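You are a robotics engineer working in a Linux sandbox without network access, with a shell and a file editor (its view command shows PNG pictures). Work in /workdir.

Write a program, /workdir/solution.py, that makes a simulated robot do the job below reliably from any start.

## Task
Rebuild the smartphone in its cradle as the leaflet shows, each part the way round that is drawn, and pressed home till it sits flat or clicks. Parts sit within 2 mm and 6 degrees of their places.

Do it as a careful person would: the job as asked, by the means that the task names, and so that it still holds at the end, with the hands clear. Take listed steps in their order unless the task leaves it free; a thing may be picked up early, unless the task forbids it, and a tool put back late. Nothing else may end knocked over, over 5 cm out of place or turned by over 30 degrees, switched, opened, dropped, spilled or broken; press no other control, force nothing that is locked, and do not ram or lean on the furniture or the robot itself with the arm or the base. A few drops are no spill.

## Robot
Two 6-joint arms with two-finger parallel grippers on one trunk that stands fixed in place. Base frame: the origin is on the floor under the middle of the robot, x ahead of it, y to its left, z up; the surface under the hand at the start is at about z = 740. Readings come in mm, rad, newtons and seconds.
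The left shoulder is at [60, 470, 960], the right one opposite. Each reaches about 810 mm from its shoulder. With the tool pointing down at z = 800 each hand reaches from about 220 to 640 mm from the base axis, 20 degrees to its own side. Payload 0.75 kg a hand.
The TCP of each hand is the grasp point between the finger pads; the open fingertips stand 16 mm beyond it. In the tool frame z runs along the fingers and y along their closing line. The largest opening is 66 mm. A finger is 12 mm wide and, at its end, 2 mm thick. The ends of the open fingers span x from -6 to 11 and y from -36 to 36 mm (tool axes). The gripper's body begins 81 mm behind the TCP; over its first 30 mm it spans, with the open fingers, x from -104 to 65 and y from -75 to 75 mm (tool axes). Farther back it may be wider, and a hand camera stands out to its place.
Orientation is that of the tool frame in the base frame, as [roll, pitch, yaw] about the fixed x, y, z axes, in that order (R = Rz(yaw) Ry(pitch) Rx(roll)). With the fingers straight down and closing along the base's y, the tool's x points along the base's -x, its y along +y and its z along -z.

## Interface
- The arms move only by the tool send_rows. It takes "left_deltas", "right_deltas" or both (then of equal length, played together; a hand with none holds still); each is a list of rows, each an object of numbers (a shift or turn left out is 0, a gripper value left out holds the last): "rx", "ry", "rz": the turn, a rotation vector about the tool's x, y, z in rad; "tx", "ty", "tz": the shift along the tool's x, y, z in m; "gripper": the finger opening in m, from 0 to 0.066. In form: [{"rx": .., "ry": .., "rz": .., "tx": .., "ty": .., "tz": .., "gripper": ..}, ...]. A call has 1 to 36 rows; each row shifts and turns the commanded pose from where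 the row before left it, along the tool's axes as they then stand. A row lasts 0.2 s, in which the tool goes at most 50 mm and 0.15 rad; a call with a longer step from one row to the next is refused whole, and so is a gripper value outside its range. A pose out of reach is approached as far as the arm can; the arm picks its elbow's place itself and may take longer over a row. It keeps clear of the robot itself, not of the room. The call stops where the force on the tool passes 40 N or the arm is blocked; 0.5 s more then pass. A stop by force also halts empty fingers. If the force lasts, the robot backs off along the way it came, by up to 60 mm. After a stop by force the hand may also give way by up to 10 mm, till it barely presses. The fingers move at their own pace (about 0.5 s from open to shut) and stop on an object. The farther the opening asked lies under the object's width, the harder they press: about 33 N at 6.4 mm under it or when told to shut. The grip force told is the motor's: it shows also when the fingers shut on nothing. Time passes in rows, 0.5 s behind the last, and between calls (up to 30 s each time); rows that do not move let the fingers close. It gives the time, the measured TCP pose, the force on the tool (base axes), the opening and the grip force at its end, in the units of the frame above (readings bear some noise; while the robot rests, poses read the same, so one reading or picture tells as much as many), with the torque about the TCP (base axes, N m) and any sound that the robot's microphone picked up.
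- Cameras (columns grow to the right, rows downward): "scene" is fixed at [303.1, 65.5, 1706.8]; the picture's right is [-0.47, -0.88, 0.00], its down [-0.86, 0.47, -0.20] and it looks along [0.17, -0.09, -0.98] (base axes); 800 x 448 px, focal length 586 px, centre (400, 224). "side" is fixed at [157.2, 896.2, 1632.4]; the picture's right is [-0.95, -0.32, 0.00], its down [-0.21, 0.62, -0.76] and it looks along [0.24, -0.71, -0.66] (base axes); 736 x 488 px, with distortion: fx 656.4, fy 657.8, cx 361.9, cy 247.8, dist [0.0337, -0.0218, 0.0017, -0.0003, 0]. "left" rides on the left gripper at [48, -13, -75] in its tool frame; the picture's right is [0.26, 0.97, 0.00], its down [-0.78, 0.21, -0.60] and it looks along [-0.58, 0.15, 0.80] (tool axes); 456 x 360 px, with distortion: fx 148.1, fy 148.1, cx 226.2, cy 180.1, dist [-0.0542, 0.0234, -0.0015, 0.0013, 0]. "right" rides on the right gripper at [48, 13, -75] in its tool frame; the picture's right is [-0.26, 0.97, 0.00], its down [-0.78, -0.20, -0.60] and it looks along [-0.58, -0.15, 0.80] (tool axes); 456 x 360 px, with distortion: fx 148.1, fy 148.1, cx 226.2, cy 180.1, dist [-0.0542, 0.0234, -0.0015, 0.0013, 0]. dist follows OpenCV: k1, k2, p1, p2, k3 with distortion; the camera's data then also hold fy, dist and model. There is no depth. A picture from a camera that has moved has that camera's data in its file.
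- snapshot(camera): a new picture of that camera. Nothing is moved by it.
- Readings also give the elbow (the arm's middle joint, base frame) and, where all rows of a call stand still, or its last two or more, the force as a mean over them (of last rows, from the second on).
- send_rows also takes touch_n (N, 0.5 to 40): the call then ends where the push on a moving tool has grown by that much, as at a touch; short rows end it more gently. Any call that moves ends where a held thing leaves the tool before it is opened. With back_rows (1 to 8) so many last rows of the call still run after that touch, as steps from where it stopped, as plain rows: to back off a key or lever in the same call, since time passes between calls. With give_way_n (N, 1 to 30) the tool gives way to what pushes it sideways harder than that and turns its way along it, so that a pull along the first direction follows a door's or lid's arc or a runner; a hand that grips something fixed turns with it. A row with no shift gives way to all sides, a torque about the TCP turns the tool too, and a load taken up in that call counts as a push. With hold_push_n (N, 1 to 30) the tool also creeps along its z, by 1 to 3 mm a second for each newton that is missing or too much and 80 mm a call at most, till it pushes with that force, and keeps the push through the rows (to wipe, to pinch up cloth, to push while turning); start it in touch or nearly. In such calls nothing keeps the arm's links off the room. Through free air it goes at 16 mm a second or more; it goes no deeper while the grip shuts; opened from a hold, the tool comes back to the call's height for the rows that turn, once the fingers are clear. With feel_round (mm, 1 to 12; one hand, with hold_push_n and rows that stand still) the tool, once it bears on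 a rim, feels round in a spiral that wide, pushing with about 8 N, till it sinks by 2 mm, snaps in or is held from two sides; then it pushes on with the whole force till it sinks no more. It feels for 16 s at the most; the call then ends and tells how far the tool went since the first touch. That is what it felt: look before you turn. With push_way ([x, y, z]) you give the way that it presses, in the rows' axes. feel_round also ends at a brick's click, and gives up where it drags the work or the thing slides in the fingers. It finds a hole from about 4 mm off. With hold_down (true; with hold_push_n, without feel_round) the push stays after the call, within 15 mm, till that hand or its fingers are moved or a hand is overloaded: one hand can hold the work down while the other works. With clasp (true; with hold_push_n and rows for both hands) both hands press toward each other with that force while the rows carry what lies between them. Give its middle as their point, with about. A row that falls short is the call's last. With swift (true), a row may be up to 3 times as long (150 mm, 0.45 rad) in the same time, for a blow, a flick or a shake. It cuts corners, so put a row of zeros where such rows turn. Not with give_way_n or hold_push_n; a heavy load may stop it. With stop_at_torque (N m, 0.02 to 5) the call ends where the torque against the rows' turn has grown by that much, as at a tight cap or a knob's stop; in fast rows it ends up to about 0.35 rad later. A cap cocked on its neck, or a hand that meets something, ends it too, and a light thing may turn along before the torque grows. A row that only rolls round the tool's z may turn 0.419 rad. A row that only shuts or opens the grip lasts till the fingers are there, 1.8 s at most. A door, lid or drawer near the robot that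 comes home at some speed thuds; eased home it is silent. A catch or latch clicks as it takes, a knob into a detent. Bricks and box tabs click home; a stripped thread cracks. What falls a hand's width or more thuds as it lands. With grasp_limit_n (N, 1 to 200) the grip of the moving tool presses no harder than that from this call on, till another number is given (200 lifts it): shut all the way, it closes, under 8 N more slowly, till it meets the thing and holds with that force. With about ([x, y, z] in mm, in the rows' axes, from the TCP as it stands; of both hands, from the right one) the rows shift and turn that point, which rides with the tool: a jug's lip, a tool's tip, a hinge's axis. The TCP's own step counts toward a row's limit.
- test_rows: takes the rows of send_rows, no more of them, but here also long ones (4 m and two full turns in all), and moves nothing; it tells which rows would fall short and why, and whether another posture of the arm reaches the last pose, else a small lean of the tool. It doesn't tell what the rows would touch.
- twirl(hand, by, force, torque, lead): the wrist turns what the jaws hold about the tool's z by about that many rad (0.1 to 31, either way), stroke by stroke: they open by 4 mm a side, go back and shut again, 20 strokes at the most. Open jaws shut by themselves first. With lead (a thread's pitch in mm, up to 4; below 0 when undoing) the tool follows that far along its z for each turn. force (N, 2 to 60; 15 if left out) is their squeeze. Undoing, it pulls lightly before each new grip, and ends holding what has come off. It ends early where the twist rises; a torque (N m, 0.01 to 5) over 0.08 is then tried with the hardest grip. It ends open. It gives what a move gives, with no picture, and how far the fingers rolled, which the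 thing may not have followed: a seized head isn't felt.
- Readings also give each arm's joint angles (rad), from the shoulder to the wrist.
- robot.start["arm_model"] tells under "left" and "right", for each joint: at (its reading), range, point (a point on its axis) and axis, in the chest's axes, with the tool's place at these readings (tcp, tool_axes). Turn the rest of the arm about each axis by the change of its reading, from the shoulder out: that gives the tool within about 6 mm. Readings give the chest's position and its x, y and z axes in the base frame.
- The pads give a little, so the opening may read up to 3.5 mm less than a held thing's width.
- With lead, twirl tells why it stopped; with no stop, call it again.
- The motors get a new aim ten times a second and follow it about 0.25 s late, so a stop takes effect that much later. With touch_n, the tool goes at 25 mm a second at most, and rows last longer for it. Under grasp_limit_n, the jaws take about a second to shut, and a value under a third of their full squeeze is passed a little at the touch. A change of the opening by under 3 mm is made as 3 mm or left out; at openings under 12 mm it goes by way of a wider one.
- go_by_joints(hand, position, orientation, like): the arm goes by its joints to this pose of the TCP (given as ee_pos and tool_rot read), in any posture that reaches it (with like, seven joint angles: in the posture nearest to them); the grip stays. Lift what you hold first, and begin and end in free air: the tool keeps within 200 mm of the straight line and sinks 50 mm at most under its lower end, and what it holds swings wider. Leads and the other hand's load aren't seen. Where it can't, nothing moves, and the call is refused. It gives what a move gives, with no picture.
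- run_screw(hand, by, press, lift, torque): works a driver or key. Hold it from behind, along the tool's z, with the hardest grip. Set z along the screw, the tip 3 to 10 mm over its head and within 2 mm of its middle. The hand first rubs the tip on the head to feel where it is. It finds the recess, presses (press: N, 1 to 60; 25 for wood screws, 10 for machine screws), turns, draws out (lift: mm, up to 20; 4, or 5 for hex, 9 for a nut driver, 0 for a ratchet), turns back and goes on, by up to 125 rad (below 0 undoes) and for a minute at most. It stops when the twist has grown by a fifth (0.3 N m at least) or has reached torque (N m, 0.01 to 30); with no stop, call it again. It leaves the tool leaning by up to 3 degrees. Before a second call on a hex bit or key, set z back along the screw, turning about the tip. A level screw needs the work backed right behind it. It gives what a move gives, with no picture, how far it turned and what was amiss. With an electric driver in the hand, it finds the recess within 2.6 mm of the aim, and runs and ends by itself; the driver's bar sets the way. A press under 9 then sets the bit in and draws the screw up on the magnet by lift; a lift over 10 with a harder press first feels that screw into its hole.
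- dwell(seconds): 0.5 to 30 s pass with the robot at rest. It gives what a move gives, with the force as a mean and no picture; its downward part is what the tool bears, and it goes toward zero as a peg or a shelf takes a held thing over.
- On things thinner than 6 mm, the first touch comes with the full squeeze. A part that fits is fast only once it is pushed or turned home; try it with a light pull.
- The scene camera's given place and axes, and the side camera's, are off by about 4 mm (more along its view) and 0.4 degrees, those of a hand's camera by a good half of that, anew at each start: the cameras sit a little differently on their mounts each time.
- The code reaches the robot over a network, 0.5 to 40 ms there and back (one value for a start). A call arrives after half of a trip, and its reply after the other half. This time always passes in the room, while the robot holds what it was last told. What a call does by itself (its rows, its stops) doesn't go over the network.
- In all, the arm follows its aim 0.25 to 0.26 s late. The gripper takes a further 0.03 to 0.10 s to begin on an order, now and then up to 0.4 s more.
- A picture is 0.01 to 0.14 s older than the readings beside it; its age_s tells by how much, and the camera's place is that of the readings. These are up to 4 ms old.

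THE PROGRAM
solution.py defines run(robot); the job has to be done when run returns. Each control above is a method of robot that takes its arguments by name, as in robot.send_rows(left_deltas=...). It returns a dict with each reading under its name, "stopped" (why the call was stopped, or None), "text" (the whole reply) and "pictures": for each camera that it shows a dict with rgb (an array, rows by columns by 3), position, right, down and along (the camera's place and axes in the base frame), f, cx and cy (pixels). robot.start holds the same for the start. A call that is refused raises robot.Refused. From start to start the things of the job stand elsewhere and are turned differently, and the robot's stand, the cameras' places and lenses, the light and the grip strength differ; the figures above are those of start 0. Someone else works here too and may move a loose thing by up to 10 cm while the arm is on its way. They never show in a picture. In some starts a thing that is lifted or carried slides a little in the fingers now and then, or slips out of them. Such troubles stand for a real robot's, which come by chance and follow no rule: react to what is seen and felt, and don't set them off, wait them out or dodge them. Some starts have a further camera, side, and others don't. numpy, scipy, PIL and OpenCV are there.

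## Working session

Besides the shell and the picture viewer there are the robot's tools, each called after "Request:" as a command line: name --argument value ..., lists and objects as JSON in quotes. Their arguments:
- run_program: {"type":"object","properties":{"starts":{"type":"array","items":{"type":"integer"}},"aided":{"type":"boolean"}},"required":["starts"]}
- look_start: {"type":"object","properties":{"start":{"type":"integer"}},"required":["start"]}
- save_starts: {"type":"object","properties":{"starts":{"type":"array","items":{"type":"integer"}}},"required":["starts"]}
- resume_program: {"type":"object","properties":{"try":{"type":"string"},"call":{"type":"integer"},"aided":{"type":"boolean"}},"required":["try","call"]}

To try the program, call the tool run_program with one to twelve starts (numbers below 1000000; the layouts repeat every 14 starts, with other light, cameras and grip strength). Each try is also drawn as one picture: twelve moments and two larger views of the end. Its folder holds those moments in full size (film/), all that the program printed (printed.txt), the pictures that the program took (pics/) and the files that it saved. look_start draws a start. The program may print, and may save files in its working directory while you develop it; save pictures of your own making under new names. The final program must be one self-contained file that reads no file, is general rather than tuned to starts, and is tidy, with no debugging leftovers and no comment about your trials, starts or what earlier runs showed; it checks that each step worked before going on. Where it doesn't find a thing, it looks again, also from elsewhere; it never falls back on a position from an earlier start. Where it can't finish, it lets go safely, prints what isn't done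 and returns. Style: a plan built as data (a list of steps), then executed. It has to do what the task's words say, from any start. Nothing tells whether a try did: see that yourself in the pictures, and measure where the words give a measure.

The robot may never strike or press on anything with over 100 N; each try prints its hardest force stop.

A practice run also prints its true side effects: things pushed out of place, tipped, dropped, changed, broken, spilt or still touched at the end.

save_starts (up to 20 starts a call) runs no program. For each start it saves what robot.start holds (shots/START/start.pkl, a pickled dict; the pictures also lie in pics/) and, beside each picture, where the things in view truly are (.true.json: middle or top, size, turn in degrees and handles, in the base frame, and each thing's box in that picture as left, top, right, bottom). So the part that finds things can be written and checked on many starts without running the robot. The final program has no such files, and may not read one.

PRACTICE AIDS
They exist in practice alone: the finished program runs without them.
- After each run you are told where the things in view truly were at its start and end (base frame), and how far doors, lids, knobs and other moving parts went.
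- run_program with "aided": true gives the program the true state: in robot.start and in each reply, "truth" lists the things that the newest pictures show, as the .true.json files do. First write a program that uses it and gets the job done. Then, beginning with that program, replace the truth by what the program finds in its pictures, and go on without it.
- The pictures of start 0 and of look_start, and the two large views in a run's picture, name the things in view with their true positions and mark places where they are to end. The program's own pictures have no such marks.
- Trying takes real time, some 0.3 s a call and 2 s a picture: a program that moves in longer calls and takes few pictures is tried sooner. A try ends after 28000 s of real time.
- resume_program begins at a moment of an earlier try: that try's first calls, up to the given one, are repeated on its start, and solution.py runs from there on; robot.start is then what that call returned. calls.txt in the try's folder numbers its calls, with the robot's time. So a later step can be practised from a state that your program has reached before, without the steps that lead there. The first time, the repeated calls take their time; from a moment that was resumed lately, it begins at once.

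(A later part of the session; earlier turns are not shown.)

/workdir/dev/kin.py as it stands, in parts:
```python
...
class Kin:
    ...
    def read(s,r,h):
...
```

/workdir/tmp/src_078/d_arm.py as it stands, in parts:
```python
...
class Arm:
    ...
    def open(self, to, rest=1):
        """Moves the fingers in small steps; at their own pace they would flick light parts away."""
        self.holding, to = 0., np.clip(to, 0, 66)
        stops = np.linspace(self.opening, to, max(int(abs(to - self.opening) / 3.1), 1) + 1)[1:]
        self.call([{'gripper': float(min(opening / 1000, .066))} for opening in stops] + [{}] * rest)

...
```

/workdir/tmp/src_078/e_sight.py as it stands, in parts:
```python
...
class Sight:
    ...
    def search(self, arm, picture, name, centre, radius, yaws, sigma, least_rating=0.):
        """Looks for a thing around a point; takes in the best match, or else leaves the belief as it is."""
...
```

View /workdir/tmp/v1.png

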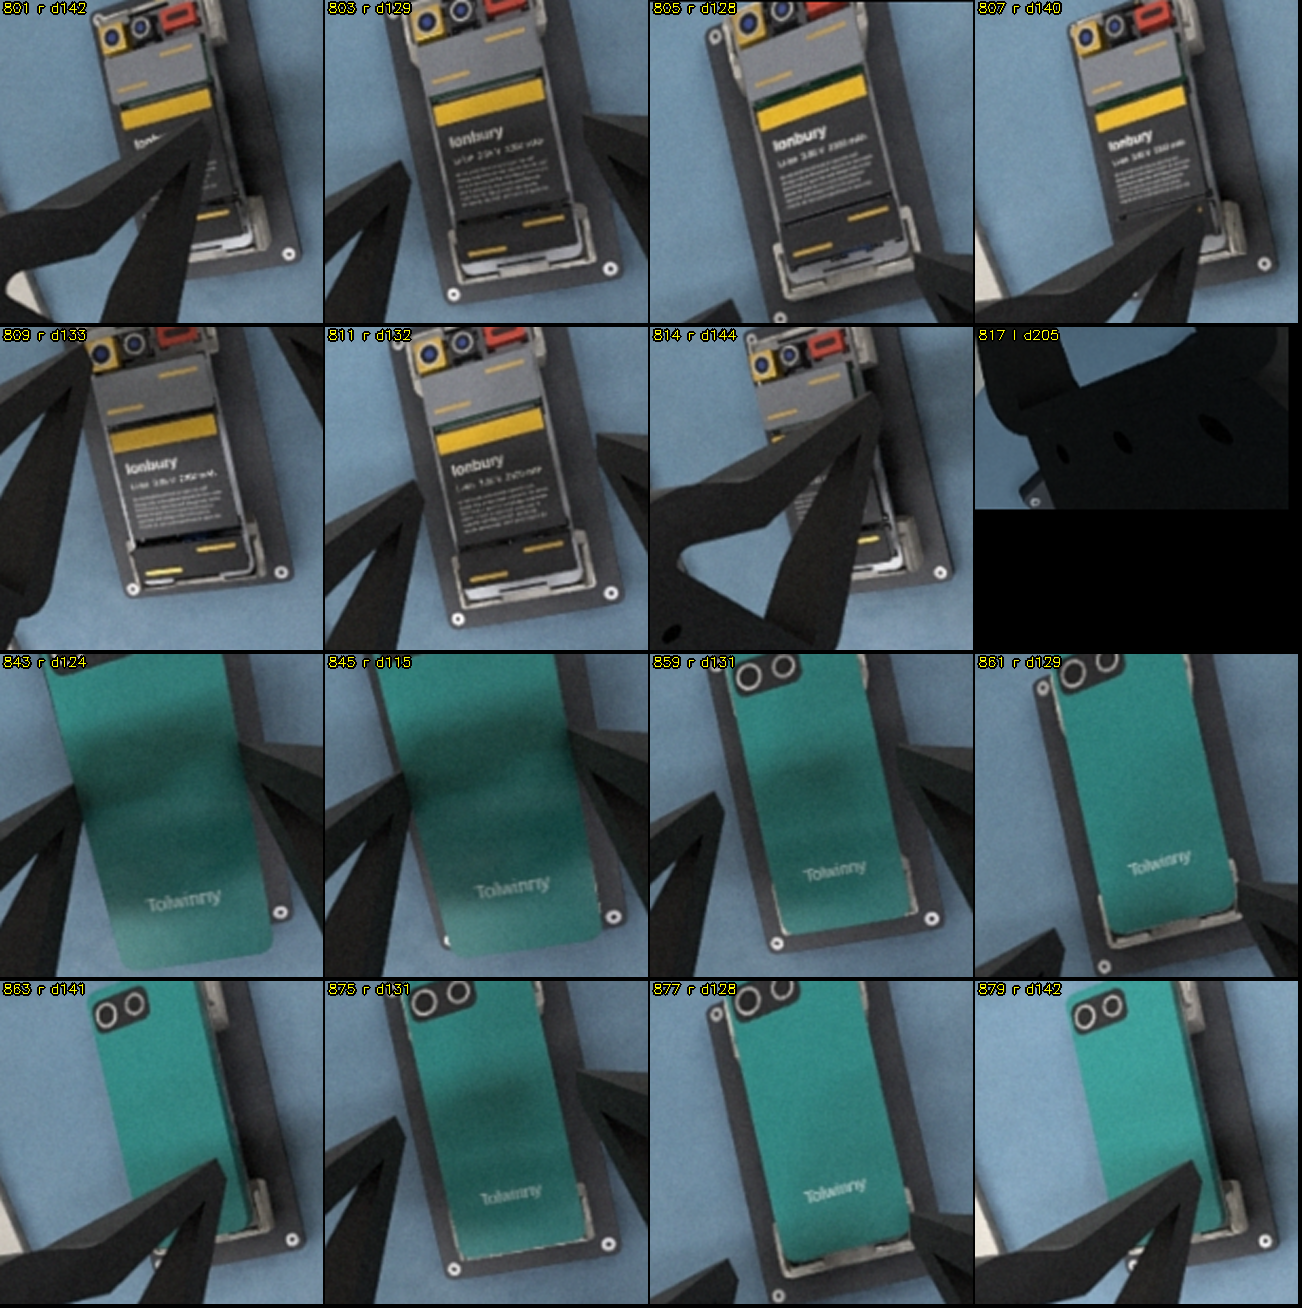

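View /workdir/tmp/v.png

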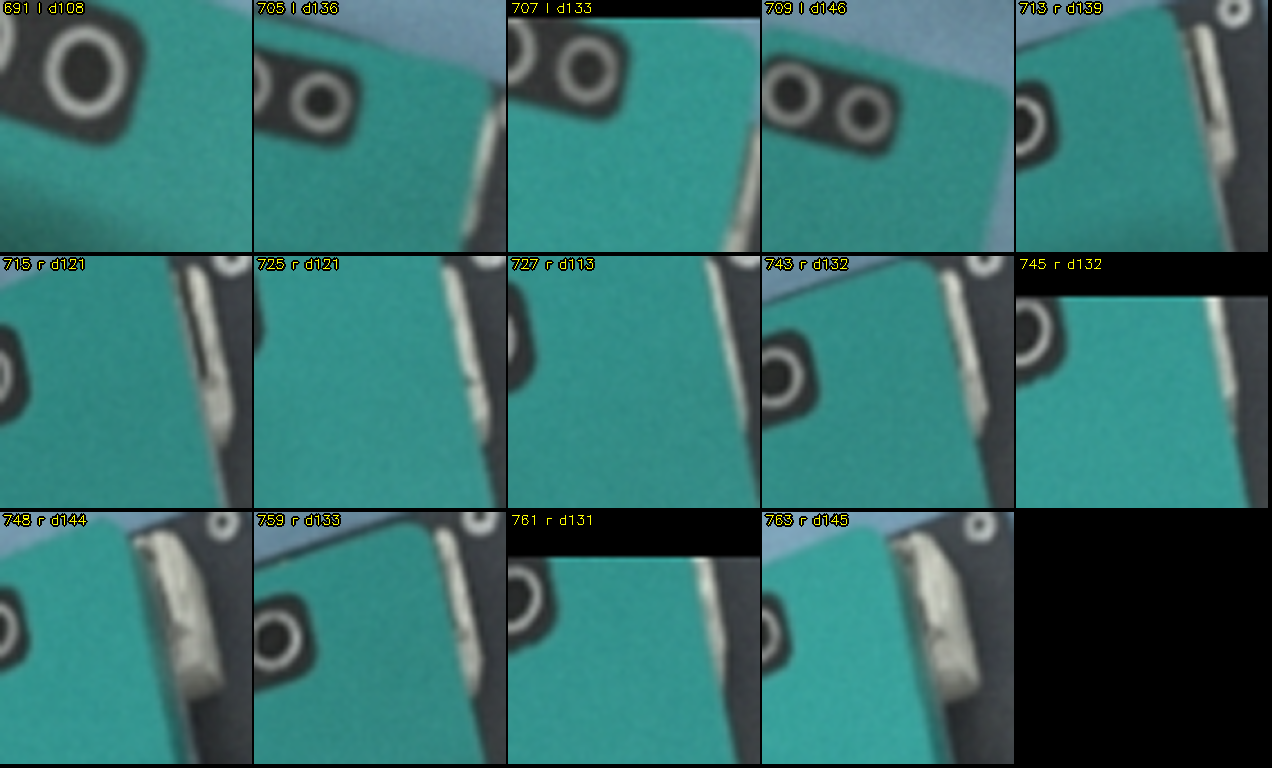

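```bash
cd /workdir && tail -90 runs/079_start103/calls.txt | sed 's/ s send_rows//; s/ s snapshot/ PIC/' | tr '\n' '|'; echo; tail -100 runs/079_start102/calls.txt | sed 's/ s send_rows//; s/ s snapshot/ PIC/' | tr '\n' '|'; cat > solution.py <<'E'
def run(robot):
    seen = set()
    for cam in ('right', 'left', 'scene'):
        for t in robot.snapshot(camera=cam).get('truth') or []:
            if t['name'] not in seen and any(k in t['name'] for k in ('battery', 'earpiece', 'frame')):
                seen.add(t['name']); print(t['name'], t['centre'], t['yaw'], t['tilt'], t['foot_top_z'])
E
```

```text
730 1228.7|731 1230.4|732 1231.5|733 1232.7|734 1233.8|735 1234.8|736 1236.1|737 1238.8|738 1238.9 PIC|739 1241.7|740 1241.8 PIC|741 1244.6|742 1244.7 PIC|743 1247.5|744 1247.5 PIC|745 1250.3|746 1250.3 PIC|747 1253.3|748 1253.4 PIC|749 1256.7|750 1256.7 PIC|751 1259.6|752 1259.6 PIC|753 1262.5|754 1262.5 PIC|755 1266.0|756 1269.6|757 1269.6 PIC|758 1271.9|759 1272.0 PIC|760 1273.1|761 1274.9|762 1276.6|763 1278.3|764 1279.7|765 1287.5|766 1287.5 PIC|767 1289.4|768 1291.2|769 1292.3|770 1293.7|771 1300.7|772 1304.7|773 1304.7 PIC|774 1306.9|775 1308.6|776 1308.6 PIC|777 1309.6|778 1311.3|779 1313.1|780 1314.8|781 1316.2|782 1319.3|783 1319.3 PIC|784 1321.7|785 1321.7 PIC|786 1323.9|787 1325.6|788 1327.4|789 1329.2|790 1331.0|791 1332.7|792 1334.4|793 1336.2|794 1337.9|795 1339.5|796 1341.1|797 1342.8|798 1342.8 PIC|799 1345.7|800 1345.8 PIC|801 1348.6|802 1348.6 PIC|803 1351.5|804 1353.3|805 1355.0|806 1356.8|807 1358.0|808 1359.1|809 1360.2|810 1361.4|811 1362.3|812 1363.7|813 1366.2|814 1366.2 PIC|815 1369.0|816 1369.0 PIC|817 1371.7|818 1371.8 PIC|819 1374.4|
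605 969.8 PIC|606 972.7|607 972.7 PIC|608 975.6|609 975.7 PIC|610 978.5|611 978.5 PIC|612 981.7|613 981.8 PIC|614 985.1|615 985.1 PIC|616 988.2|617 988.2 PIC|618 991.9|619 999.3|620 999.3 PIC|621 1001.8|622 1001.8 PIC|623 1002.9|624 1004.7|625 1006.4|626 1008.2|627 1009.9|628 1011.8|629 1013.2|630 1020.0|631 1020.0 PIC|632 1022.5|633 1022.5 PIC|634 1024.8|635 1026.5|636 1028.3|637 1030.0|638 1031.8|639 1033.5|640 1035.3|641 1037.1|642 1038.9|643 1040.6|644 1041.8|645 1043.3|646 1046.1|647 1046.1 PIC|648 1049.2|649 1049.2 PIC|650 1052.5|651 1052.5 PIC|652 1056.1|653 1060.4|654 1060.5 PIC|655 1063.1|656 1063.1 PIC|657 1064.3|658 1066.0|659 1067.8|660 1069.5|661 1071.3|662 1073.0|663 1074.8|664 1076.1|665 1077.9|666 1077.9 PIC|667 1080.1|668 1080.1 PIC|669 1082.6|670 1084.3|671 1086.1|672 1087.8|673 1089.6|674 1091.3|675 1093.1|676 1094.8|677 1096.5|678 1098.3|679 1100.0|680 1101.8|681 1103.0|682 1104.5|683 1106.3|684 1106.3 PIC|685 1109.1|686 1109.1 PIC|687 1112.1|688 1112.1 PIC|689 1115.1|690 1116.8|691 1118.5|692 1120.3|693 1121.6|694 1122.8|695 1123.9|696 1124.8|697 1126.2|698 1128.9|699 1129.0 PIC|700 1131.9|701 1132.0 PIC|702 1135.2|703 1135.2 PIC|704 1138.2|
```

Request:
resume_program --try "079_start103" --call 746 --aided true

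```text
start 103: the program ran to its end; ended at 1250 s after 3 calls; force stops 0; side effects: none; picture: runs/081_start103/film.png
truly, at the start (base frame, mm): screen frame middle [545.0, 153.0, 756.0], turned -80.0 degrees; earpiece middle [625.0, -315.0, 755.0], turned -86.0 degrees; loudspeaker middle [562.0, -195.0, 756.0], turned -86.0 degrees; vibration unit middle [570.0, -318.0, 756.0], turned -86.0 degrees; main board middle [410.0, 129.0, 755.0], turned -80.0 degrees; flat battery pack middle [394.0, 217.0, 756.0], turned -80.0 degrees; main camera middle [616.0, -191.0, 756.0], turned -86.0 degrees; wide camera middle [621.0, -253.0, 756.0], turned -86.0 degrees; charging socket block middle [566.0, -257.0, 756.0], turned -86.0 degrees; chip shield middle [509.0, -226.0, 754.0], turned -86.0 degrees; card reader middle [514.0, -295.0, 754.0], turned -86.0 degrees; board cover middle [451.0, -220.0, 754.0], turned -86.0 degrees; speaker cover middle [457.0, -309.0, 754.0], turned -86.0 degrees; back cover middle [559.0, 280.0, 750.0], turned 121.0 degrees; wide parts mat middle [485.0, 188.0, 746.0], turned -80.0 degrees; module mat middle [536.0, -259.0, 746.0], turned -86.0 degrees
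truly, at the end (base frame, mm): screen frame middle [540.0, -55.0, 761.0], turned -90.0 degrees; earpiece middle [596.0, -72.0, 764.0], turned -90.0 degrees; loudspeaker middle [488.0, -39.0, 765.0], turned -90.0 degrees; vibration unit middle [489.0, -76.0, 765.0], turned -90.0 degrees; main board middle [572.0, -55.0, 764.0], turned -90.0 degrees; flat battery pack middle [529.0, -55.0, 765.0], turned -90.0 degrees; main camera middle [594.0, -35.0, 766.0], turned -91.0 degrees; wide camera middle [595.0, -52.0, 765.0], turned -90.0 degrees; charging socket block middle [488.0, -60.0, 765.0], turned -91.0 degrees; chip shield middle [572.0, -44.0, 766.0], turned -90.0 degrees; card reader middle [572.0, -69.0, 766.0], turned -91.0 degrees; board cover middle [572.0, -55.0, 768.0], turned -91.0 degrees; speaker cover middle [488.0, -55.0, 768.0], turned -90.0 degrees; back cover middle [559.0, 280.0, 750.0], turned 121.0 degrees; power button middle [385.0, 470.0, 754.0], turned -90.0 degrees; wide parts mat middle [485.0, 188.0, 746.0], turned -80.0 degrees
screen frame [540.0, -55.0, 761.0] -90.0 0 [758.0, 765.0]
earpiece [596.0, -72.0, 764.0] -90.0 0 [762.0, 767.0]
flat battery pack [529.0, -55.0, 765.0] -90.0 0 [762.0, 767.0]
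```

Request:
resume_program --try "079_start102" --call 615 --aided true

```text
start 102: the program ran to its end; ended at 985 s after 3 calls; force stops 0; side effects: none; picture: runs/082_start102/film.png
truly, at the start (base frame, mm): screen frame middle [570.0, 149.0, 756.0], turned -84.0 degrees; earpiece middle [553.0, -305.0, 755.0], turned -104.0 degrees; loudspeaker middle [530.0, -171.0, 756.0], turned -104.0 degrees; vibration unit middle [500.0, -292.0, 756.0], turned -104.0 degrees; main board middle [434.0, 136.0, 755.0], turned -84.0 degrees; flat battery pack middle [425.0, 226.0, 756.0], turned -84.0 degrees; main camera middle [583.0, -185.0, 756.0], turned -104.0 degrees; wide camera middle [568.0, -245.0, 756.0], turned -104.0 degrees; charging socket block middle [515.0, -232.0, 756.0], turned -104.0 degrees; chip shield middle [470.0, -184.0, 754.0], turned -104.0 degrees; card reader middle [453.0, -252.0, 754.0], turned -104.0 degrees; board cover middle [417.0, -161.0, 754.0], turned -104.0 degrees; speaker cover middle [395.0, -248.0, 754.0], turned -104.0 degrees; back cover middle [534.0, 320.0, 748.0], turned 64.0 degrees; wide parts mat middle [514.0, 189.0, 746.0], turned -84.0 degrees; module mat middle [486.0, -224.0, 746.0], turned -104.0 degrees
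truly, at the end (base frame, mm): screen frame middle [540.0, -4.0, 761.0], turned -90.0 degrees; earpiece middle [596.0, -22.0, 764.0], turned -90.0 degrees; loudspeaker middle [488.0, 11.0, 765.0], turned -89.0 degrees; vibration unit middle [488.0, -26.0, 765.0], turned -90.0 degrees; main board middle [572.0, -5.0, 764.0], turned -90.0 degrees; flat battery pack middle [529.0, -4.0, 765.0], turned -90.0 degrees; main camera middle [594.0, 15.0, 766.0], turned -91.0 degrees; wide camera middle [595.0, -1.0, 765.0], turned -90.0 degrees; charging socket block middle [488.0, -10.0, 765.0], turned -90.0 degrees; chip shield middle [572.0, 7.0, 766.0], turned -91.0 degrees; card reader middle [572.0, -19.0, 766.0], turned -90.0 degrees; board cover middle [572.0, -4.0, 768.0], turned -91.0 degrees; speaker cover middle [488.0, -4.0, 768.0], turned -91.0 degrees; back cover middle [534.0, 320.0, 748.0], turned 64.0 degrees; wide parts mat middle [514.0, 189.0, 746.0], turned -84.0 degrees; module mat middle [486.0, -224.0, 746.0], turned -104.0 degrees
screen frame [540.0, -4.0, 761.0] -90.0 0 [758.0, 765.0]
earpiece [596.0, -22.0, 764.0] -90.0 0 [762.0, 767.0]
flat battery pack [529.0, -4.0, 765.0] -90.0 0 [762.0, 767.0]
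```

Request:
resume_program --try "079_start103" --call 802 --aided true

```text
start 103: the program ran to its end; ended at 1349 s after 3 calls; force stops 0; side effects: none; picture: runs/083_start103/film.png
truly, at the start (base frame, mm): screen frame middle [545.0, 153.0, 756.0], turned -80.0 degrees; earpiece middle [625.0, -315.0, 755.0], turned -86.0 degrees; loudspeaker middle [562.0, -195.0, 756.0], turned -86.0 degrees; vibration unit middle [570.0, -318.0, 756.0], turned -86.0 degrees; main board middle [410.0, 129.0, 755.0], turned -80.0 degrees; flat battery pack middle [394.0, 217.0, 756.0], turned -80.0 degrees; main camera middle [616.0, -191.0, 756.0], turned -86.0 degrees; wide camera middle [621.0, -253.0, 756.0], turned -86.0 degrees; charging socket block middle [566.0, -257.0, 756.0], turned -86.0 degrees; chip shield middle [509.0, -226.0, 754.0], turned -86.0 degrees; card reader middle [514.0, -295.0, 754.0], turned -86.0 degrees; board cover middle [451.0, -220.0, 754.0], turned -86.0 degrees; speaker cover middle [457.0, -309.0, 754.0], turned -86.0 degrees; back cover middle [559.0, 280.0, 750.0], turned 121.0 degrees; wide parts mat middle [485.0, 188.0, 746.0], turned -80.0 degrees; module mat middle [536.0, -259.0, 746.0], turned -86.0 degrees
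truly, at the end (base frame, mm): screen frame middle [540.0, -55.0, 761.0], turned -90.0 degrees; earpiece middle [596.0, -73.0, 764.0], turned -90.0 degrees; main board middle [571.0, -55.0, 764.0], turned -90.0 degrees; flat battery pack middle [527.0, -55.0, 766.0], turned -90.0 degrees; main camera middle [594.0, -36.0, 766.0], turned -91.0 degrees; wide camera middle [595.0, -52.0, 765.0], turned -90.0 degrees; board cover middle [571.0, -55.0, 768.0], turned -90.0 degrees; speaker cover middle [488.0, -55.0, 768.0], turned -90.0 degrees; back cover middle [540.0, -55.0, 768.0], turned -90.0 degrees; module mat middle [536.0, -259.0, 746.0], turned -86.0 degrees; power button middle [385.0, 470.0, 754.0], turned -90.0 degrees; top cap middle [444.0, 505.0, 751.0], turned -90.0 degrees; dust stopper middle [385.0, 540.0, 754.0], turned -90.0 degrees; wide parts mat middle [485.0, 188.0, 746.0], turned -80.0 degrees; control board middle [502.0, 505.0, 758.0], turned -90.0 degrees; leaflet middle [769.0, -55.0, 873.0], turned -90.0 degrees
screen frame [540.0, -55.0, 761.0] -90.0 0 [758.0, 765.0]
earpiece [596.0, -73.0, 764.0] -90.0 0 [762.0, 767.0]
flat battery pack [527.0, -55.0, 766.0] -90.0 2 [762.0, 769.0]
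```

Request:
resume_program --try "079_start102" --call 688 --aided true

```text
start 102: the program ran to its end; ended at 1112 s after 3 calls; force stops 0; side effects: none; picture: runs/084_start102/film.png
truly, at the start (base frame, mm): screen frame middle [570.0, 149.0, 756.0], turned -84.0 degrees; earpiece middle [553.0, -305.0, 755.0], turned -104.0 degrees; loudspeaker middle [530.0, -171.0, 756.0], turned -104.0 degrees; vibration unit middle [500.0, -292.0, 756.0], turned -104.0 degrees; main board middle [434.0, 136.0, 755.0], turned -84.0 degrees; flat battery pack middle [425.0, 226.0, 756.0], turned -84.0 degrees; main camera middle [583.0, -185.0, 756.0], turned -104.0 degrees; wide camera middle [568.0, -245.0, 756.0], turned -104.0 degrees; charging socket block middle [515.0, -232.0, 756.0], turned -104.0 degrees; chip shield middle [470.0, -184.0, 754.0], turned -104.0 degrees; card reader middle [453.0, -252.0, 754.0], turned -104.0 degrees; board cover middle [417.0, -161.0, 754.0], turned -104.0 degrees; speaker cover middle [395.0, -248.0, 754.0], turned -104.0 degrees; back cover middle [534.0, 320.0, 748.0], turned 64.0 degrees; wide parts mat middle [514.0, 189.0, 746.0], turned -84.0 degrees; module mat middle [486.0, -224.0, 746.0], turned -104.0 degrees
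truly, at the end (base frame, mm): screen frame middle [540.0, -5.0, 761.0], turned -90.0 degrees; earpiece middle [595.0, -22.0, 765.0], turned -95.0 degrees; loudspeaker middle [488.0, 11.0, 765.0], turned -90.0 degrees; vibration unit middle [488.0, -26.0, 765.0], turned -90.0 degrees; main board middle [572.0, -5.0, 764.0], turned -90.0 degrees; flat battery pack middle [528.0, -4.0, 765.0], turned -90.0 degrees; main camera middle [594.0, 15.0, 766.0], turned -91.0 degrees; wide camera middle [595.0, -2.0, 765.0], turned -90.0 degrees; board cover middle [572.0, -5.0, 768.0], turned -91.0 degrees; speaker cover middle [488.0, -5.0, 768.0], turned -91.0 degrees; back cover middle [540.0, -4.0, 768.0], turned -90.0 degrees; module mat middle [486.0, -224.0, 746.0], turned -104.0 degrees; power button middle [385.0, 520.0, 754.0], turned -90.0 degrees; wide parts mat middle [514.0, 189.0, 746.0], turned -84.0 degrees; leaflet middle [772.0, -34.0, 873.0], turned -89.0 degrees; top cap middle [444.0, 555.0, 751.0], turned -90.0 degrees
screen frame [540.0, -5.0, 761.0] -90.0 0 [758.0, 765.0]
earpiece [595.0, -22.0, 765.0] -95.0 13 [762.0, 769.0]
flat battery pack [528.0, -4.0, 765.0] -90.0 0 [762.0, 767.0]
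```

```bash
cd /workdir && ls runs/080_start109/film | head -30; ls runs/080_start109/pics | tail -5; grep -h "HOVER back" runs/0{58,61,74,75,80}_*/trace.txt | cut -c1-100 | awk '{printf "%s/%s ", $4,$6}'; echo; awk '/LEG back cover/{c++} c>=1' runs/080_start109/trace.txt | cut -c1-170 | tail -62 | grep -v "see . cradle\|picture"
```

```text
00_0s.png
01_56s.png
02_94s.png
03_153s.png
04_221s.png
05_345s.png
06_479s.png
07_697s.png
08_819s.png
09_1013s.png
10_1188s.png
11_1410s.png
877_left.png
879_left.json
879_left.png
881_left.json
881_left.png
8/0.0 10/0.0 6/0.0 3/0.0 3/0.0 4/0.0 11/0.0 3/0.0 8/0.0 5/0.0 1/0.0 8/0.0 4/2.4 4/2.8 6/0.0 5/0.0 5/0.0 3/0.0 2/0.0 5/0.0 0/0.0 5/0.0 15/3.2 12/1.3 8/2.5 3/0.0 4/0.0 3/0.0 6/0.0 6/0.0 3/0.0 5/2.9 0/0.0 4/0.0 5/0.0 3/0.0 6/0.0 0/0.0 2/0.0 6/0.0 13/3.0 1/0.0 6/2.6 10/0.0 1/0.0 1/0.0 1/0.0 1/0.0 2/0.0 
   see l screen frame    like 0.00 sup 0.00 shift [0. 0. 0.] [0. 0. 0.] chi 0.0 blur 0.55
   see l screen frame    like 0.00 sup 0.00 shift [0. 0. 0.] [0. 0. 0.] chi 0.0 blur 0.55
   see l back cover      like 0.90 sup 0.77 shift [-0.02  0.03 -0.01] [-2. -1. -1.] chi 0.2 blur 0.55
   OFFSET back cover [-1.16  0.85 11.65 -6.71 -1.13  0.07]
   run t=1366.9 miss [-1.24  0.86  1.1 ] [-2.29  1.1  -3.09] F [-8.6  9.7  2.4] sag [  2.  -4.   7.  -1. -11.  -3.] q [-0.83  1.01  0.9   0.41  0.93  2.08]
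   run t=1368.6 miss [ 0.29 -0.08  1.75] [ 1.3  -0.97  3.17] F [-8.1  8.8  1.8] sag [  2.  -4.   8.  -1. -10.  -2.] q [-0.83  1.    0.92  0.41  0.91  2.08]
   run t=1370.4 miss [ 0.38 -0.94  0.94] [-0.48 -0.96  0.16] F [-8.6  9.3  1.9] sag [  2.  -5.   8.  -2. -10.  -1.] q [-0.83  1.    0.92  0.41  0.92  2.08]
   run t=1372.1 miss [-0.74 -0.92  0.11] [-0.61  2.03  0.44] F [-8.7 10.1  2.3] sag [ 2. -5.  8. -2. -9. -1.] q [-0.83  1.01  0.92  0.41  0.91  2.08]
   run t=1373.9 miss [-0.27 -0.43 -0.09] [ 1.32 -3.91  1.13] F [-7.9  9.3  3. ] sag [  2.  -5.   8.  -2. -11.  -1.] q [-0.83  1.01  0.92  0.4   0.91  2.08]
  HOVER back cover 1 lift 0.0 [0.24 0.42 2.71] [-1.  4. -1.]
   room 10
   run t=1378.2 miss [0.26 0.47 0.06] [ 1.12  0.21 -0.06] F [-7.1  9.1  1.9] sag [  2.  -4.   8.  -0. -11.  -2.] q [-0.87  0.91  1.07  0.58  0.84  1.92]
   see l screen frame    like 0.00 sup 0.00 shift [0. 0. 0.] [0. 0. 0.] chi 0.0 blur 0.55
   see l screen frame    like 0.00 sup 0.00 shift [0. 0. 0.] [0. 0. 0.] chi 0.0 blur 0.55
   see l back cover      like 0.95 sup 0.86 shift [ 0.82 -0.01 -1.07] [ -4. -14.  -5.] chi 1.2 blur 0.55
   run t=1381.2 miss [-1.15 -0.39 -2.26] [-4.01  6.22  0.48] F [-5.6  8.5  1.3] sag [ 1. -5.  7. -5. -4. -1.] q [-0.98  0.8   1.29  0.67  0.81  1.72]
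   see l screen frame    like -0.04 sup -0.02 shift [ 0.09 -0.    0.01] [ 0.  0. -0.] chi 0.4 blur 0.55
   see l screen frame    like 0.23 sup -0.06 shift [ 2.48  0.85 -0.31] [-77.  48.   7.] chi 1.3 blur 0.55
   see l back cover      like 0.97 sup 0.86 shift [ 0.32 -0.06  0.69] [11.  5.  1.] chi 3.5 blur 0.55
   run t=1384.3 miss [ 0.7  -0.61 -0.07] [ 4.32 -3.82 -6.1 ] F [-4.1  5.8  2.3] sag [ 1. -5.  6.  2. -6. -6.] q [-0.83  0.67  1.56  0.73  0.63  1.72]
   see l screen frame    like 0.87 sup 0.52 shift [-0.02  0.11 -0.04] [ 0. -0. -1.] chi 0.6 blur 0.55
   see l back cover      like 0.93 sup 0.80 shift [-0.18 -0.39  0.49] [3. 5. 0.] chi 3.8 blur 0.55
  INSPECT back cover 3 [ 0.92 -0.39 -0.32  8.6  -5.05 -2.59] misfit [0.99 0.28]
CK 804 placed back cover t=1384 truth [540.0, 45.0, 768.0] yaw -90.0 tilt 0 [763.0, 772.0]
   run t=1387.4 miss [ 0.15 -1.24  2.81] [-5.73 -7.72  2.76] F [-7.8  8.   1.8] sag [  1.  -6.   9.  -3. -11.  -1.] q [-0.78  0.9   1.12  0.29  0.66  2.52]
   run t=1389.2 miss [ 0.39  0.69 -0.4 ] [ 0.74 -0.25  0.28] F [-8.4  7.1  2.3] sag [  2.  -5.   8.  -2. -10.  -0.] q [-0.78  0.9   1.13  0.3   0.64  2.5 ]
   run t=1391.0 miss [0.51 0.73 0.09] [1.96 0.36 0.04] F [-7.2  7.3  1.7] sag [  2.  -5.   8.  -1. -10.   0.] q [-0.78  0.91  1.13  0.3   0.63  2.49]
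   push 7 [1.04 0.12 0.77] F [-4.6  3.7  9.4] aim1 0.946 False
   push 12 [0.92 0.09 1.15] F [-1.4  1.7 16.5] aim1 0.961 False
   push 17 [ 1.13 -0.18  1.68] F [ 2.6 -2.9 19.6] aim1 0.977 False
NEWS 1395.6 ['heard: snap']
   push 22 [ 1.34 -0.4   2.59] F [ 7.9 -7.2 23.6] aim1 0.993 True
  PRESSED back cover 22 True
   run t=1400.4 miss [-0.68 -1.7  -0.56] [-2.93  4.83  1.1 ] F [-6.8  7.9  2.2] sag [ 1. -7.  7. -3. -4. -0.] q [-0.87  0.9   1.08  0.59  0.83  1.91]
   see l screen frame    like 0.00 sup 0.00 shift [0. 0. 0.] [0. 0. 0.] chi 0.0 blur 0.55
   see l screen frame    like 0.00 sup 0.00 shift [0. 0. 0.] [0. 0. 0.] chi 0.0 blur 0.55
   see l back cover      like 0.95 sup 0.75 shift [ 0.5 -0.4 -2. ] [ -3. -12.  -0.] chi 2.0 blur 0.55
   run t=1403.5 miss [ 0.1   1.1  -1.61] [ 0.57  0.58 -5.33] F [-3.6  7.   2.4] sag [ 1. -5.  5. -3. -0. -3.] q [-0.98  0.8   1.29  0.66  0.82  1.72]
   see l screen frame    like 0.18 sup -0.05 shift [ 0.82 -0.12  0.14] [0. 2. 0.] chi 3.0 blur 0.55
   see l screen frame    like 0.32 sup 0.01 shift [ 0.19 -0.14  0.62] [-100.  130.   33.] chi 1.7 blur 0.55
   see l back cover      like 0.93 sup 0.61 shift [ 0.03 -0.05  0.64] [12. -3.  1.] chi 3.1 blur 0.55
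   run t=1406.7 miss [0.82 0.58 2.29] [ 4.71 -3.95  3.42] F [-4.7  6.2  1.6] sag [ 2. -4.  7.  2. -4.  1.] q [-0.83  0.67  1.56  0.73  0.62  1.73]
   see l screen frame    like 0.25 sup 0.14 shift [-0.01 -0.13  0.02] [ 0. -0. -0.] chi 0.5 blur 0.57
   see l screen frame    like 0.66 sup 0.10 shift [2.31 0.44 1.22] [112.  42.  12.] chi 1.6 blur 0.57
   see l back cover      like 0.94 sup 0.83 shift [-0.06 -0.26  0.21] [3. 6. 2.] chi 2.8 blur 0.57
  INSPECT back cover 3 [ 0.49 -0.48 -1.36  9.3  -8.18  2.29] misfit [ 0.64 -0.53]
CK 819 placed back cover t=1407 truth [540.0, 45.0, 766.0] yaw -90.0 tilt 0 [762.0, 771.0]
CK 819 done back cover t=1407 truth [540.0, 45.0, 766.0] yaw -90.0 tilt 0 [762.0, 771.0]
FINISHED
```

Request:
resume_program --try "079_start103" --call 794 --aided true

```text
start 103: the program ran to its end; ended at 1338 s after 3 calls; force stops 0; side effects: sp back is still touched; picture: runs/085_start103/film.png
truly, at the start (base frame, mm): screen frame middle [545.0, 153.0, 756.0], turned -80.0 degrees; earpiece middle [625.0, -315.0, 755.0], turned -86.0 degrees; loudspeaker middle [562.0, -195.0, 756.0], turned -86.0 degrees; vibration unit middle [570.0, -318.0, 756.0], turned -86.0 degrees; main board middle [410.0, 129.0, 755.0], turned -80.0 degrees; flat battery pack middle [394.0, 217.0, 756.0], turned -80.0 degrees; main camera middle [616.0, -191.0, 756.0], turned -86.0 degrees; wide camera middle [621.0, -253.0, 756.0], turned -86.0 degrees; charging socket block middle [566.0, -257.0, 756.0], turned -86.0 degrees; chip shield middle [509.0, -226.0, 754.0], turned -86.0 degrees; card reader middle [514.0, -295.0, 754.0], turned -86.0 degrees; board cover middle [451.0, -220.0, 754.0], turned -86.0 degrees; speaker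 cover middle [457.0, -309.0, 754.0], turned -86.0 degrees; back cover middle [559.0, 280.0, 750.0], turned 121.0 degrees; wide parts mat middle [485.0, 188.0, 746.0], turned -80.0 degrees; module mat middle [536.0, -259.0, 746.0], turned -86.0 degrees
truly, at the end (base frame, mm): screen frame middle [540.0, -55.0, 761.0], turned -90.0 degrees; earpiece middle [596.0, -73.0, 764.0], turned -90.0 degrees; main board middle [571.0, -55.0, 764.0], turned -90.0 degrees; flat battery pack middle [527.0, -55.0, 766.0], turned -90.0 degrees; main camera middle [594.0, -36.0, 766.0], turned -91.0 degrees; wide camera middle [595.0, -52.0, 765.0], turned -90.0 degrees; board cover middle [571.0, -55.0, 768.0], turned -90.0 degrees; speaker cover middle [488.0, -55.0, 768.0], turned -90.0 degrees; back cover middle [540.0, -56.0, 771.0], turned -90.0 degrees; module mat middle [536.0, -259.0, 746.0], turned -86.0 degrees; power button middle [385.0, 470.0, 754.0], turned -90.0 degrees; leaflet middle [769.0, -55.0, 873.0], turned -90.0 degrees; wide parts mat middle [485.0, 188.0, 746.0], turned -80.0 degrees; top cap middle [444.0, 505.0, 751.0], turned -90.0 degrees; dust stopper middle [385.0, 540.0, 754.0], turned -90.0 degrees; control board middle [502.0, 505.0, 758.0], turned -90.0 degrees
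screen frame [540.0, -55.0, 761.0] -90.0 0 [758.0, 765.0]
earpiece [596.0, -73.0, 764.0] -90.0 0 [762.0, 767.0]
flat battery pack [527.0, -55.0, 766.0] -90.0 2 [762.0, 769.0]
```

Request:
resume_program --try "079_start102" --call 643 --aided true

```text
start 102: the program ran to its end; ended at 1041 s after 3 calls; force stops 0; side effects: sp back is still touched; picture: runs/086_start102/film.png
truly, at the start (base frame, mm): screen frame middle [570.0, 149.0, 756.0], turned -84.0 degrees; earpiece middle [553.0, -305.0, 755.0], turned -104.0 degrees; loudspeaker middle [530.0, -171.0, 756.0], turned -104.0 degrees; vibration unit middle [500.0, -292.0, 756.0], turned -104.0 degrees; main board middle [434.0, 136.0, 755.0], turned -84.0 degrees; flat battery pack middle [425.0, 226.0, 756.0], turned -84.0 degrees; main camera middle [583.0, -185.0, 756.0], turned -104.0 degrees; wide camera middle [568.0, -245.0, 756.0], turned -104.0 degrees; charging socket block middle [515.0, -232.0, 756.0], turned -104.0 degrees; chip shield middle [470.0, -184.0, 754.0], turned -104.0 degrees; card reader middle [453.0, -252.0, 754.0], turned -104.0 degrees; board cover middle [417.0, -161.0, 754.0], turned -104.0 degrees; speaker cover middle [395.0, -248.0, 754.0], turned -104.0 degrees; back cover middle [534.0, 320.0, 748.0], turned 64.0 degrees; wide parts mat middle [514.0, 189.0, 746.0], turned -84.0 degrees; module mat middle [486.0, -224.0, 746.0], turned -104.0 degrees
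truly, at the end (base frame, mm): screen frame middle [540.0, -5.0, 761.0], turned -90.0 degrees; earpiece middle [596.0, -23.0, 764.0], turned -90.0 degrees; loudspeaker middle [489.0, 10.0, 765.0], turned -89.0 degrees; vibration unit middle [488.0, -27.0, 765.0], turned -90.0 degrees; main board middle [572.0, -5.0, 764.0], turned -90.0 degrees; flat battery pack middle [529.0, -5.0, 765.0], turned -90.0 degrees; main camera middle [594.0, 15.0, 766.0], turned -91.0 degrees; wide camera middle [595.0, -2.0, 765.0], turned -90.0 degrees; board cover middle [572.0, -5.0, 768.0], turned -91.0 degrees; speaker cover middle [488.0, -5.0, 768.0], turned -91.0 degrees; back cover middle [540.0, -3.0, 774.0], turned -90.0 degrees; wide parts mat middle [514.0, 189.0, 746.0], turned -84.0 degrees; leaflet middle [772.0, -34.0, 873.0], turned -89.0 degrees; module mat middle [486.0, -224.0, 746.0], turned -104.0 degrees; wide plug middle [355.0, -508.0, 744.0], turned -90.0 degrees; charging lead middle [266.0, -561.0, 742.0]
screen frame [540.0, -5.0, 761.0] -90.0 0 [758.0, 765.0]
earpiece [596.0, -23.0, 764.0] -90.0 0 [762.0, 767.0]
flat battery pack [529.0, -5.0, 765.0] -90.0 0 [762.0, 767.0]
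```

```bash
cd /workdir && cat > tmp/bk.py <<'E'
import glob,re,sys
for f in sorted(glob.glob('/workdir/runs/*/trace.txt')):
    run=f.split('/')[3]
    if run[:3] not in sys.argv[1].split(','): continue
    L=open(f).read().split('\n'); leg=''; fr=''
    for i,l in enumerate(L):
        if l.startswith('LEG'): leg=l
        if 'done screen' in l: fr=re.search(r'truth \[(.*?)\]',l).group(1).split(', ')[1] if 'truth' in l else ''
        if 'HOVER back' in l:
            ins=next((x for x in L[i:] if 'INSPECT back' in x),''); ck=next((x for x in L[i:] if 'placed back' in x),'')
            print(run[:3],run[9:],leg.split()[3][0],*leg.split()[7:10:2],'|',l[18:].strip(),'|',ins[22:].split('misfit')[0].split()[:4],'|',fr,ck.partition('truth')[2])
E
python3 tmp/bk.py 058,061,074,075,080 | tr -d "'" | sed 's/  */ /g; s/\.0,/,/g; s/\.0\]/]/g'
```

```text
058 45 l 1 10 | 8 lift 0.0 [0.57 0.41 6.73] [-105. 0. -1.] | [[, 0.83, 0.52, 2.32] | 45.0 [541, 46, 770] yaw -90.0 tilt 6 [762, 778]
058 45 l 0 28 | 10 lift 0.0 [-0.05 -0.57 2.62] [-4. -0. -0.] | [[-0.46, 0.4, 0.06, 7.43] | 45.0 [540, 45, 768] yaw -90.0 tilt 0 [763, 772]
058 47 r 0 28 | 6 lift 0.0 [-0.51 0.01 2.49] [-4. -4. 1.] | [[, 0.41, 0.44, 0.01] | -55.0 [540, -55, 768] yaw -90.0 tilt 0 [763, 772]
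058 52 l 0 28 | 3 lift 0.0 [-0.13 0.32 2.15] [-2. -0. 0.] | [[, 0.68, -0.6, -0.28] | 45.0 [540, 45, 768] yaw -90.0 tilt 0 [763, 772]
058 53 l 0 28 | 3 lift 0.0 [-0.43 0.14 1.86] [-2. -1. 1.] | [[-0.12, -0.09, 0.03, 5.31] | 45.0 [540, 45, 768] yaw -91.0 tilt 0 [763, 772]
058 54 l 0 20 | 4 lift 0.0 [-0.18 0.26 1.92] [-1. 6. 0.] | [[, 0.71, -0.37, -0.34] | 45.0 [540, 45, 768] yaw -90.0 tilt 0 [763, 772]
058 55 l 0 28 | 11 lift 0.0 [ 0.44 -0.25 1.76] [-6. -0. -1.] | [[, 0.27, 0.35, -0.19] | 45.0 [540, 45, 768] yaw -90.0 tilt 0 [763, 772]
058 56 l 0 28 | 3 lift 0.0 [-0.06 -0.38 1.87] [-0. 1. -1.] | [[-0.08, -0.36, -0.19, 1.54] | 45.0 [540, 45, 768] yaw -90.0 tilt 0 [763, 772]
058 57 l 0 28 | 8 lift 0.0 [0.11 0.32 1.73] [1. 4. 1.] | [[, 0.97, -0.37, -0.3] | 45.0 [540, 45, 768] yaw -90.0 tilt 0 [763, 772]
058 58 r 0 28 | 5 lift 0.0 [-0.54 -0.54 1.7 ] [-1. -0. 1.] | [[-1.07, 0.42, -0.42, -7.54] | -55.0 [540, -55, 768] yaw -90.0 tilt 0 [763, 772]
058 59 l 1 10 | 1 lift 0.0 [-0.01 -0.43 2.03] [-1. -4. 1.] | [[, 0.86, -0.29, -0.22] | 45.0 [540, 45, 768] yaw -90.0 tilt 0 [763, 772]
061 60 l 1 22 | 8 lift 0.0 [0.75 0.04 6.37] [-103. 1. 1.] | [[, 0.81, -0.45, 2.29] | -5.0 [541, -3, 770] yaw -90.0 tilt 6 [763, 778]
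061 60 r -4 36 | 4 lift 2.4 [0.38 0.09 4.45] [-3. 4. -5.] | [[, 0.85, -1.12, -0.5] | -5.0 [540, -5, 768] yaw -90.0 tilt 0 [763, 772]
061 60 r 0 36 | 4 lift 2.8 [ 0.15 -0.13 5.67] [ 3. 1. -1.] | [[, 0.77, -0.55, -0.57] | -5.0 [540, -5, 768] yaw -90.0 tilt 0 [763, 772]
061 61 r 0 28 | 6 lift 0.0 [-0.53 -0.44 2.45] [-1. 3. 1.] | [[, 0.29, 0.53, -0.07] | -55.0 [540, -55, 768] yaw -90.0 tilt 0 [763, 772]
061 62 l 0 28 | 5 lift 0.0 [ 0.36 -0.42 2.78] [ 7. 0. -4.] | [[, 0.01, 0.1, -0.23] | 45.0 [540, 45, 768] yaw -90.0 tilt 0 [763, 772]
061 63 l 0 28 | 5 lift 0.0 [ 0.44 -0.31 2.24] [-1. 4. 0.] | [[-0.21, -0.32, -0.27, 5.41] | 45.0 [539, 45, 768] yaw -90.0 tilt 0 [763, 772]
061 64 r 0 28 | 3 lift 0.0 [-0.26 -0.46 2.39] [-2. 2. -2.] | [[, 0.88, 0.58, -0.01] | -55.0 [541, -54, 768] yaw -90.0 tilt 0 [763, 772]
061 65 l 0 28 | 2 lift 0.0 [-0.13 0.18 1.99] [-0. 2. -0.] | [[, 0.72, -0.02, -0.3] | 95.0 [540, 95, 768] yaw -90.0 tilt 0 [763, 772]
061 66 l 0 28 | 5 lift 0.0 [0.06 0.27 2.06] [1. 3. 6.] | [[, 0.05, -0.3, -0.4] | 45.0 [540, 45, 768] yaw -90.0 tilt 0 [763, 772]
061 67 l 0 28 | 0 lift 0.0 [0.19 0.49 1.85] [ 3. -0. 1.] | [[, 0.25, 0.22, -0.36] | 45.0 [540, 46, 768] yaw -90.0 tilt 0 [763, 772]
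061 68 l 0 28 | 5 lift 0.0 [-0.58 0.24 1.98] [-7. -4. -1.] | [[, 0.86, 0.02, -0.33] | 45.0 [540, 45, 768] yaw -90.0 tilt 0 [763, 772]
074 72 r 0 28 | 15 lift 3.2 [0.05 0.28 6.46] [-3. 1. -3.] | [[, 0.64, 0.35, -0.21] | -55.0 [540, -55, 768] yaw -90.0 tilt 0 [763, 772]
074 73 l 1 10 | 12 lift 1.3 [0.65 0.64 5.5 ] [-34. -2. 2.] | [[, 1.04, 0.82, 2.25] | 45.0 [540, 46, 770] yaw -90.0 tilt 6 [762, 778]
074 73 l 0 28 | 8 lift 2.5 [-0.65 0.39 4.66] [-2. 2. 4.] | [[, 1.29, 0.13, -0.19] | 45.0 [540, 45, 768] yaw -90.0 tilt 0 [763, 772]
074 74 l 1 22 | 3 lift 0.0 [ 0.15 -0.15 6.83] [-141. 2. 0.] | [[, 0.65, -1.21, -0.3] | -5.0 [540, -5, 768] yaw -91.0 tilt 1 [763, 773]
074 75 r 0 28 | 4 lift 0.0 [ 0.23 -0.01 2.03] [-3. -1. 3.] | [[-0.02, -0.05, -0.19, 1.55] | -55.0 [540, -55, 768] yaw -90.0 tilt 0 [763, 772]
074 76 l 0 28 | 3 lift 0.0 [0.02 0.58 2.87] [2. 1. 2.] | [[, 0.42, -0.48, -0.24] | 45.0 [540, 44, 768] yaw -90.0 tilt 0 [763, 772]
074 77 l 0 28 | 6 lift 0.0 [0.17 0.04 1.63] [-0. 1. -2.] | [[, 0.68, -0.33, -0.25] | 45.0 [540, 45, 768] yaw -90.0 tilt 0 [763, 772]
074 78 r 0 28 | 6 lift 0.0 [-0.2 -0.53 2.87] [-3. 2. 1.] | [[, 0.3, 0.63, -0.16] | -55.0 [540, -55, 768] yaw -90.0 tilt 0 [763, 772]
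074 79 l 0 28 | 3 lift 0.0 [-0.42 -0.23 2.29] [-6. 1. -0.] | [[, 0.31, -0.19, -0.14] | 95.0 [540, 95, 768] yaw -90.0 tilt 0 [763, 772]
074 80 l 0 28 | 5 lift 2.9 [-0.06 -0.49 5.04] [-0. 4. -0.] | [[, 0.72, 0.54, -0.17] | 45.0 [540, 46, 768] yaw -90.0 tilt 0 [763, 772]
074 81 l 0 28 | 0 lift 0.0 [ 0.26 -0.2 2.96] [ 3. 1. -2.] | [[, 0.35, -0.05, -0.1] | 45.0 [540, 45, 768] yaw -90.0 tilt 0 [763, 772]
074 82 l 0 28 | 4 lift 0.0 [ 0.43 -0.14 2.25] [-2. -2. 4.] | [[, 0.03, -0.26, -0.15] | 45.0 [540, 45, 768] yaw -90.0 tilt 0 [763, 772]
074 83 l 0 28 | 5 lift 0.0 [0.04 0.43 2.2 ] [4. 3. 4.] | [[, 0.84, 0.01, -0.44] | 45.0 [540, 45, 768] yaw -90.0 tilt 0 [763, 772]
075 84 l 0 28 | 3 lift 0.0 [0.14 0.44 2.35] [ 3. -2. -3.] | [[, 0.73, -0.76, -0.15] | 45.0 [540, 44, 768] yaw -90.0 tilt 0 [763, 772]
075 85 l 0 28 | 6 lift 0.0 [0.06 0.08 1.75] [ 3. -0. -2.] | [[, 0.24, 0.11, -0.19] | 45.0 [540, 45, 768] yaw -90.0 tilt 0 [763, 772]
075 86 r 0 28 | 0 lift 0.0 [-0.37 -0.1 3.27] [ 2. 1. -5.] | [[, 0.78, 0.54, -0.12] | -55.0 [540, -55, 768] yaw -90.0 tilt 0 [763, 772]
075 87 l 1 10 | 2 lift 0.0 [-0.34 0.16 3.99] [-38. 1. 1.] | [[, 1.05, -0.57, -0.19] | 45.0 [541, 45, 768] yaw -90.0 tilt 0 [763, 772]
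075 88 l 1 22 | 6 lift 0.0 [-0.68 0.32 6.45] [-142. 4. -0.] | [[, -0.75, 0.86, 2.68] | -5.0 [539, -3, 770] yaw -90.0 tilt 6 [763, 778]
075 88 r -4 35 | 13 lift 3.0 [0.72 0.37 6.02] [ 2. -2. -5.] | [[, 1.01, -0.35, -0.1] | -5.0 [541, -5, 768] yaw -90.0 tilt 0 [763, 772]
075 89 r 0 28 | 1 lift 0.0 [ 0.2 -0.34 2.53] [-3. -4. 2.] | [[, 0.75, 0.43, -0.24] | -55.0 [540, -55, 768] yaw -90.0 tilt 0 [763, 772]
075 90 l 0 28 | 6 lift 2.6 [0.21 0.58 5.36] [0. 2. 3.] | [[, 1., -0.63, -0.23] | 45.0 [541, 45, 768] yaw -90.0 tilt 0 [763, 772]
075 91 l 0 28 | 10 lift 0.0 [0.34 0.56 2.73] [ 4. 1. -0.] | [[-0.22, -0.34, -0.2, 7.41] | 45.0 [539, 45, 768] yaw -90.0 tilt 0 [763, 772]
075 92 r 0 28 | 1 lift 0.0 [-0.08 -0.55 2.49] [ 2. 3. -1.] | [[, 0.85, 0.34, -0.09] | -55.0 [540, -55, 768] yaw -90.0 tilt 0 [763, 772]
075 93 l 0 28 | 1 lift 0.0 [0.14 0.38 2.39] [-2. 2. 3.] | [[, 0.36, -0.59, -0.16] | 95.0 [540, 94, 768] yaw -90.0 tilt 0 [763, 772]
075 94 l 0 28 | 1 lift 0.0 [ 0.07 -0.35 2.98] [ 0. 0. -3.] | [[, 0.89, -0.59, -0.17] | 45.0 [541, 44, 768] yaw -90.0 tilt 0 [763, 772]
080 109 l 0 28 | 1 lift 0.0 [0.24 0.42 2.71] [-1. 4. -1.] | [[, 0.92, -0.39, -0.32] | 45.0 [540, 45, 768] yaw -90.0 tilt 0 [763, 772]
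080 110 l 0 28 | 2 lift 0.0 [ 0.06 -0.13 2.51] [ 0. -1. -1.] | [[, 0.18, 0.33, -0.19] | 45.0 [540, 45, 768] yaw -90.0 tilt 0 [763, 772]
```

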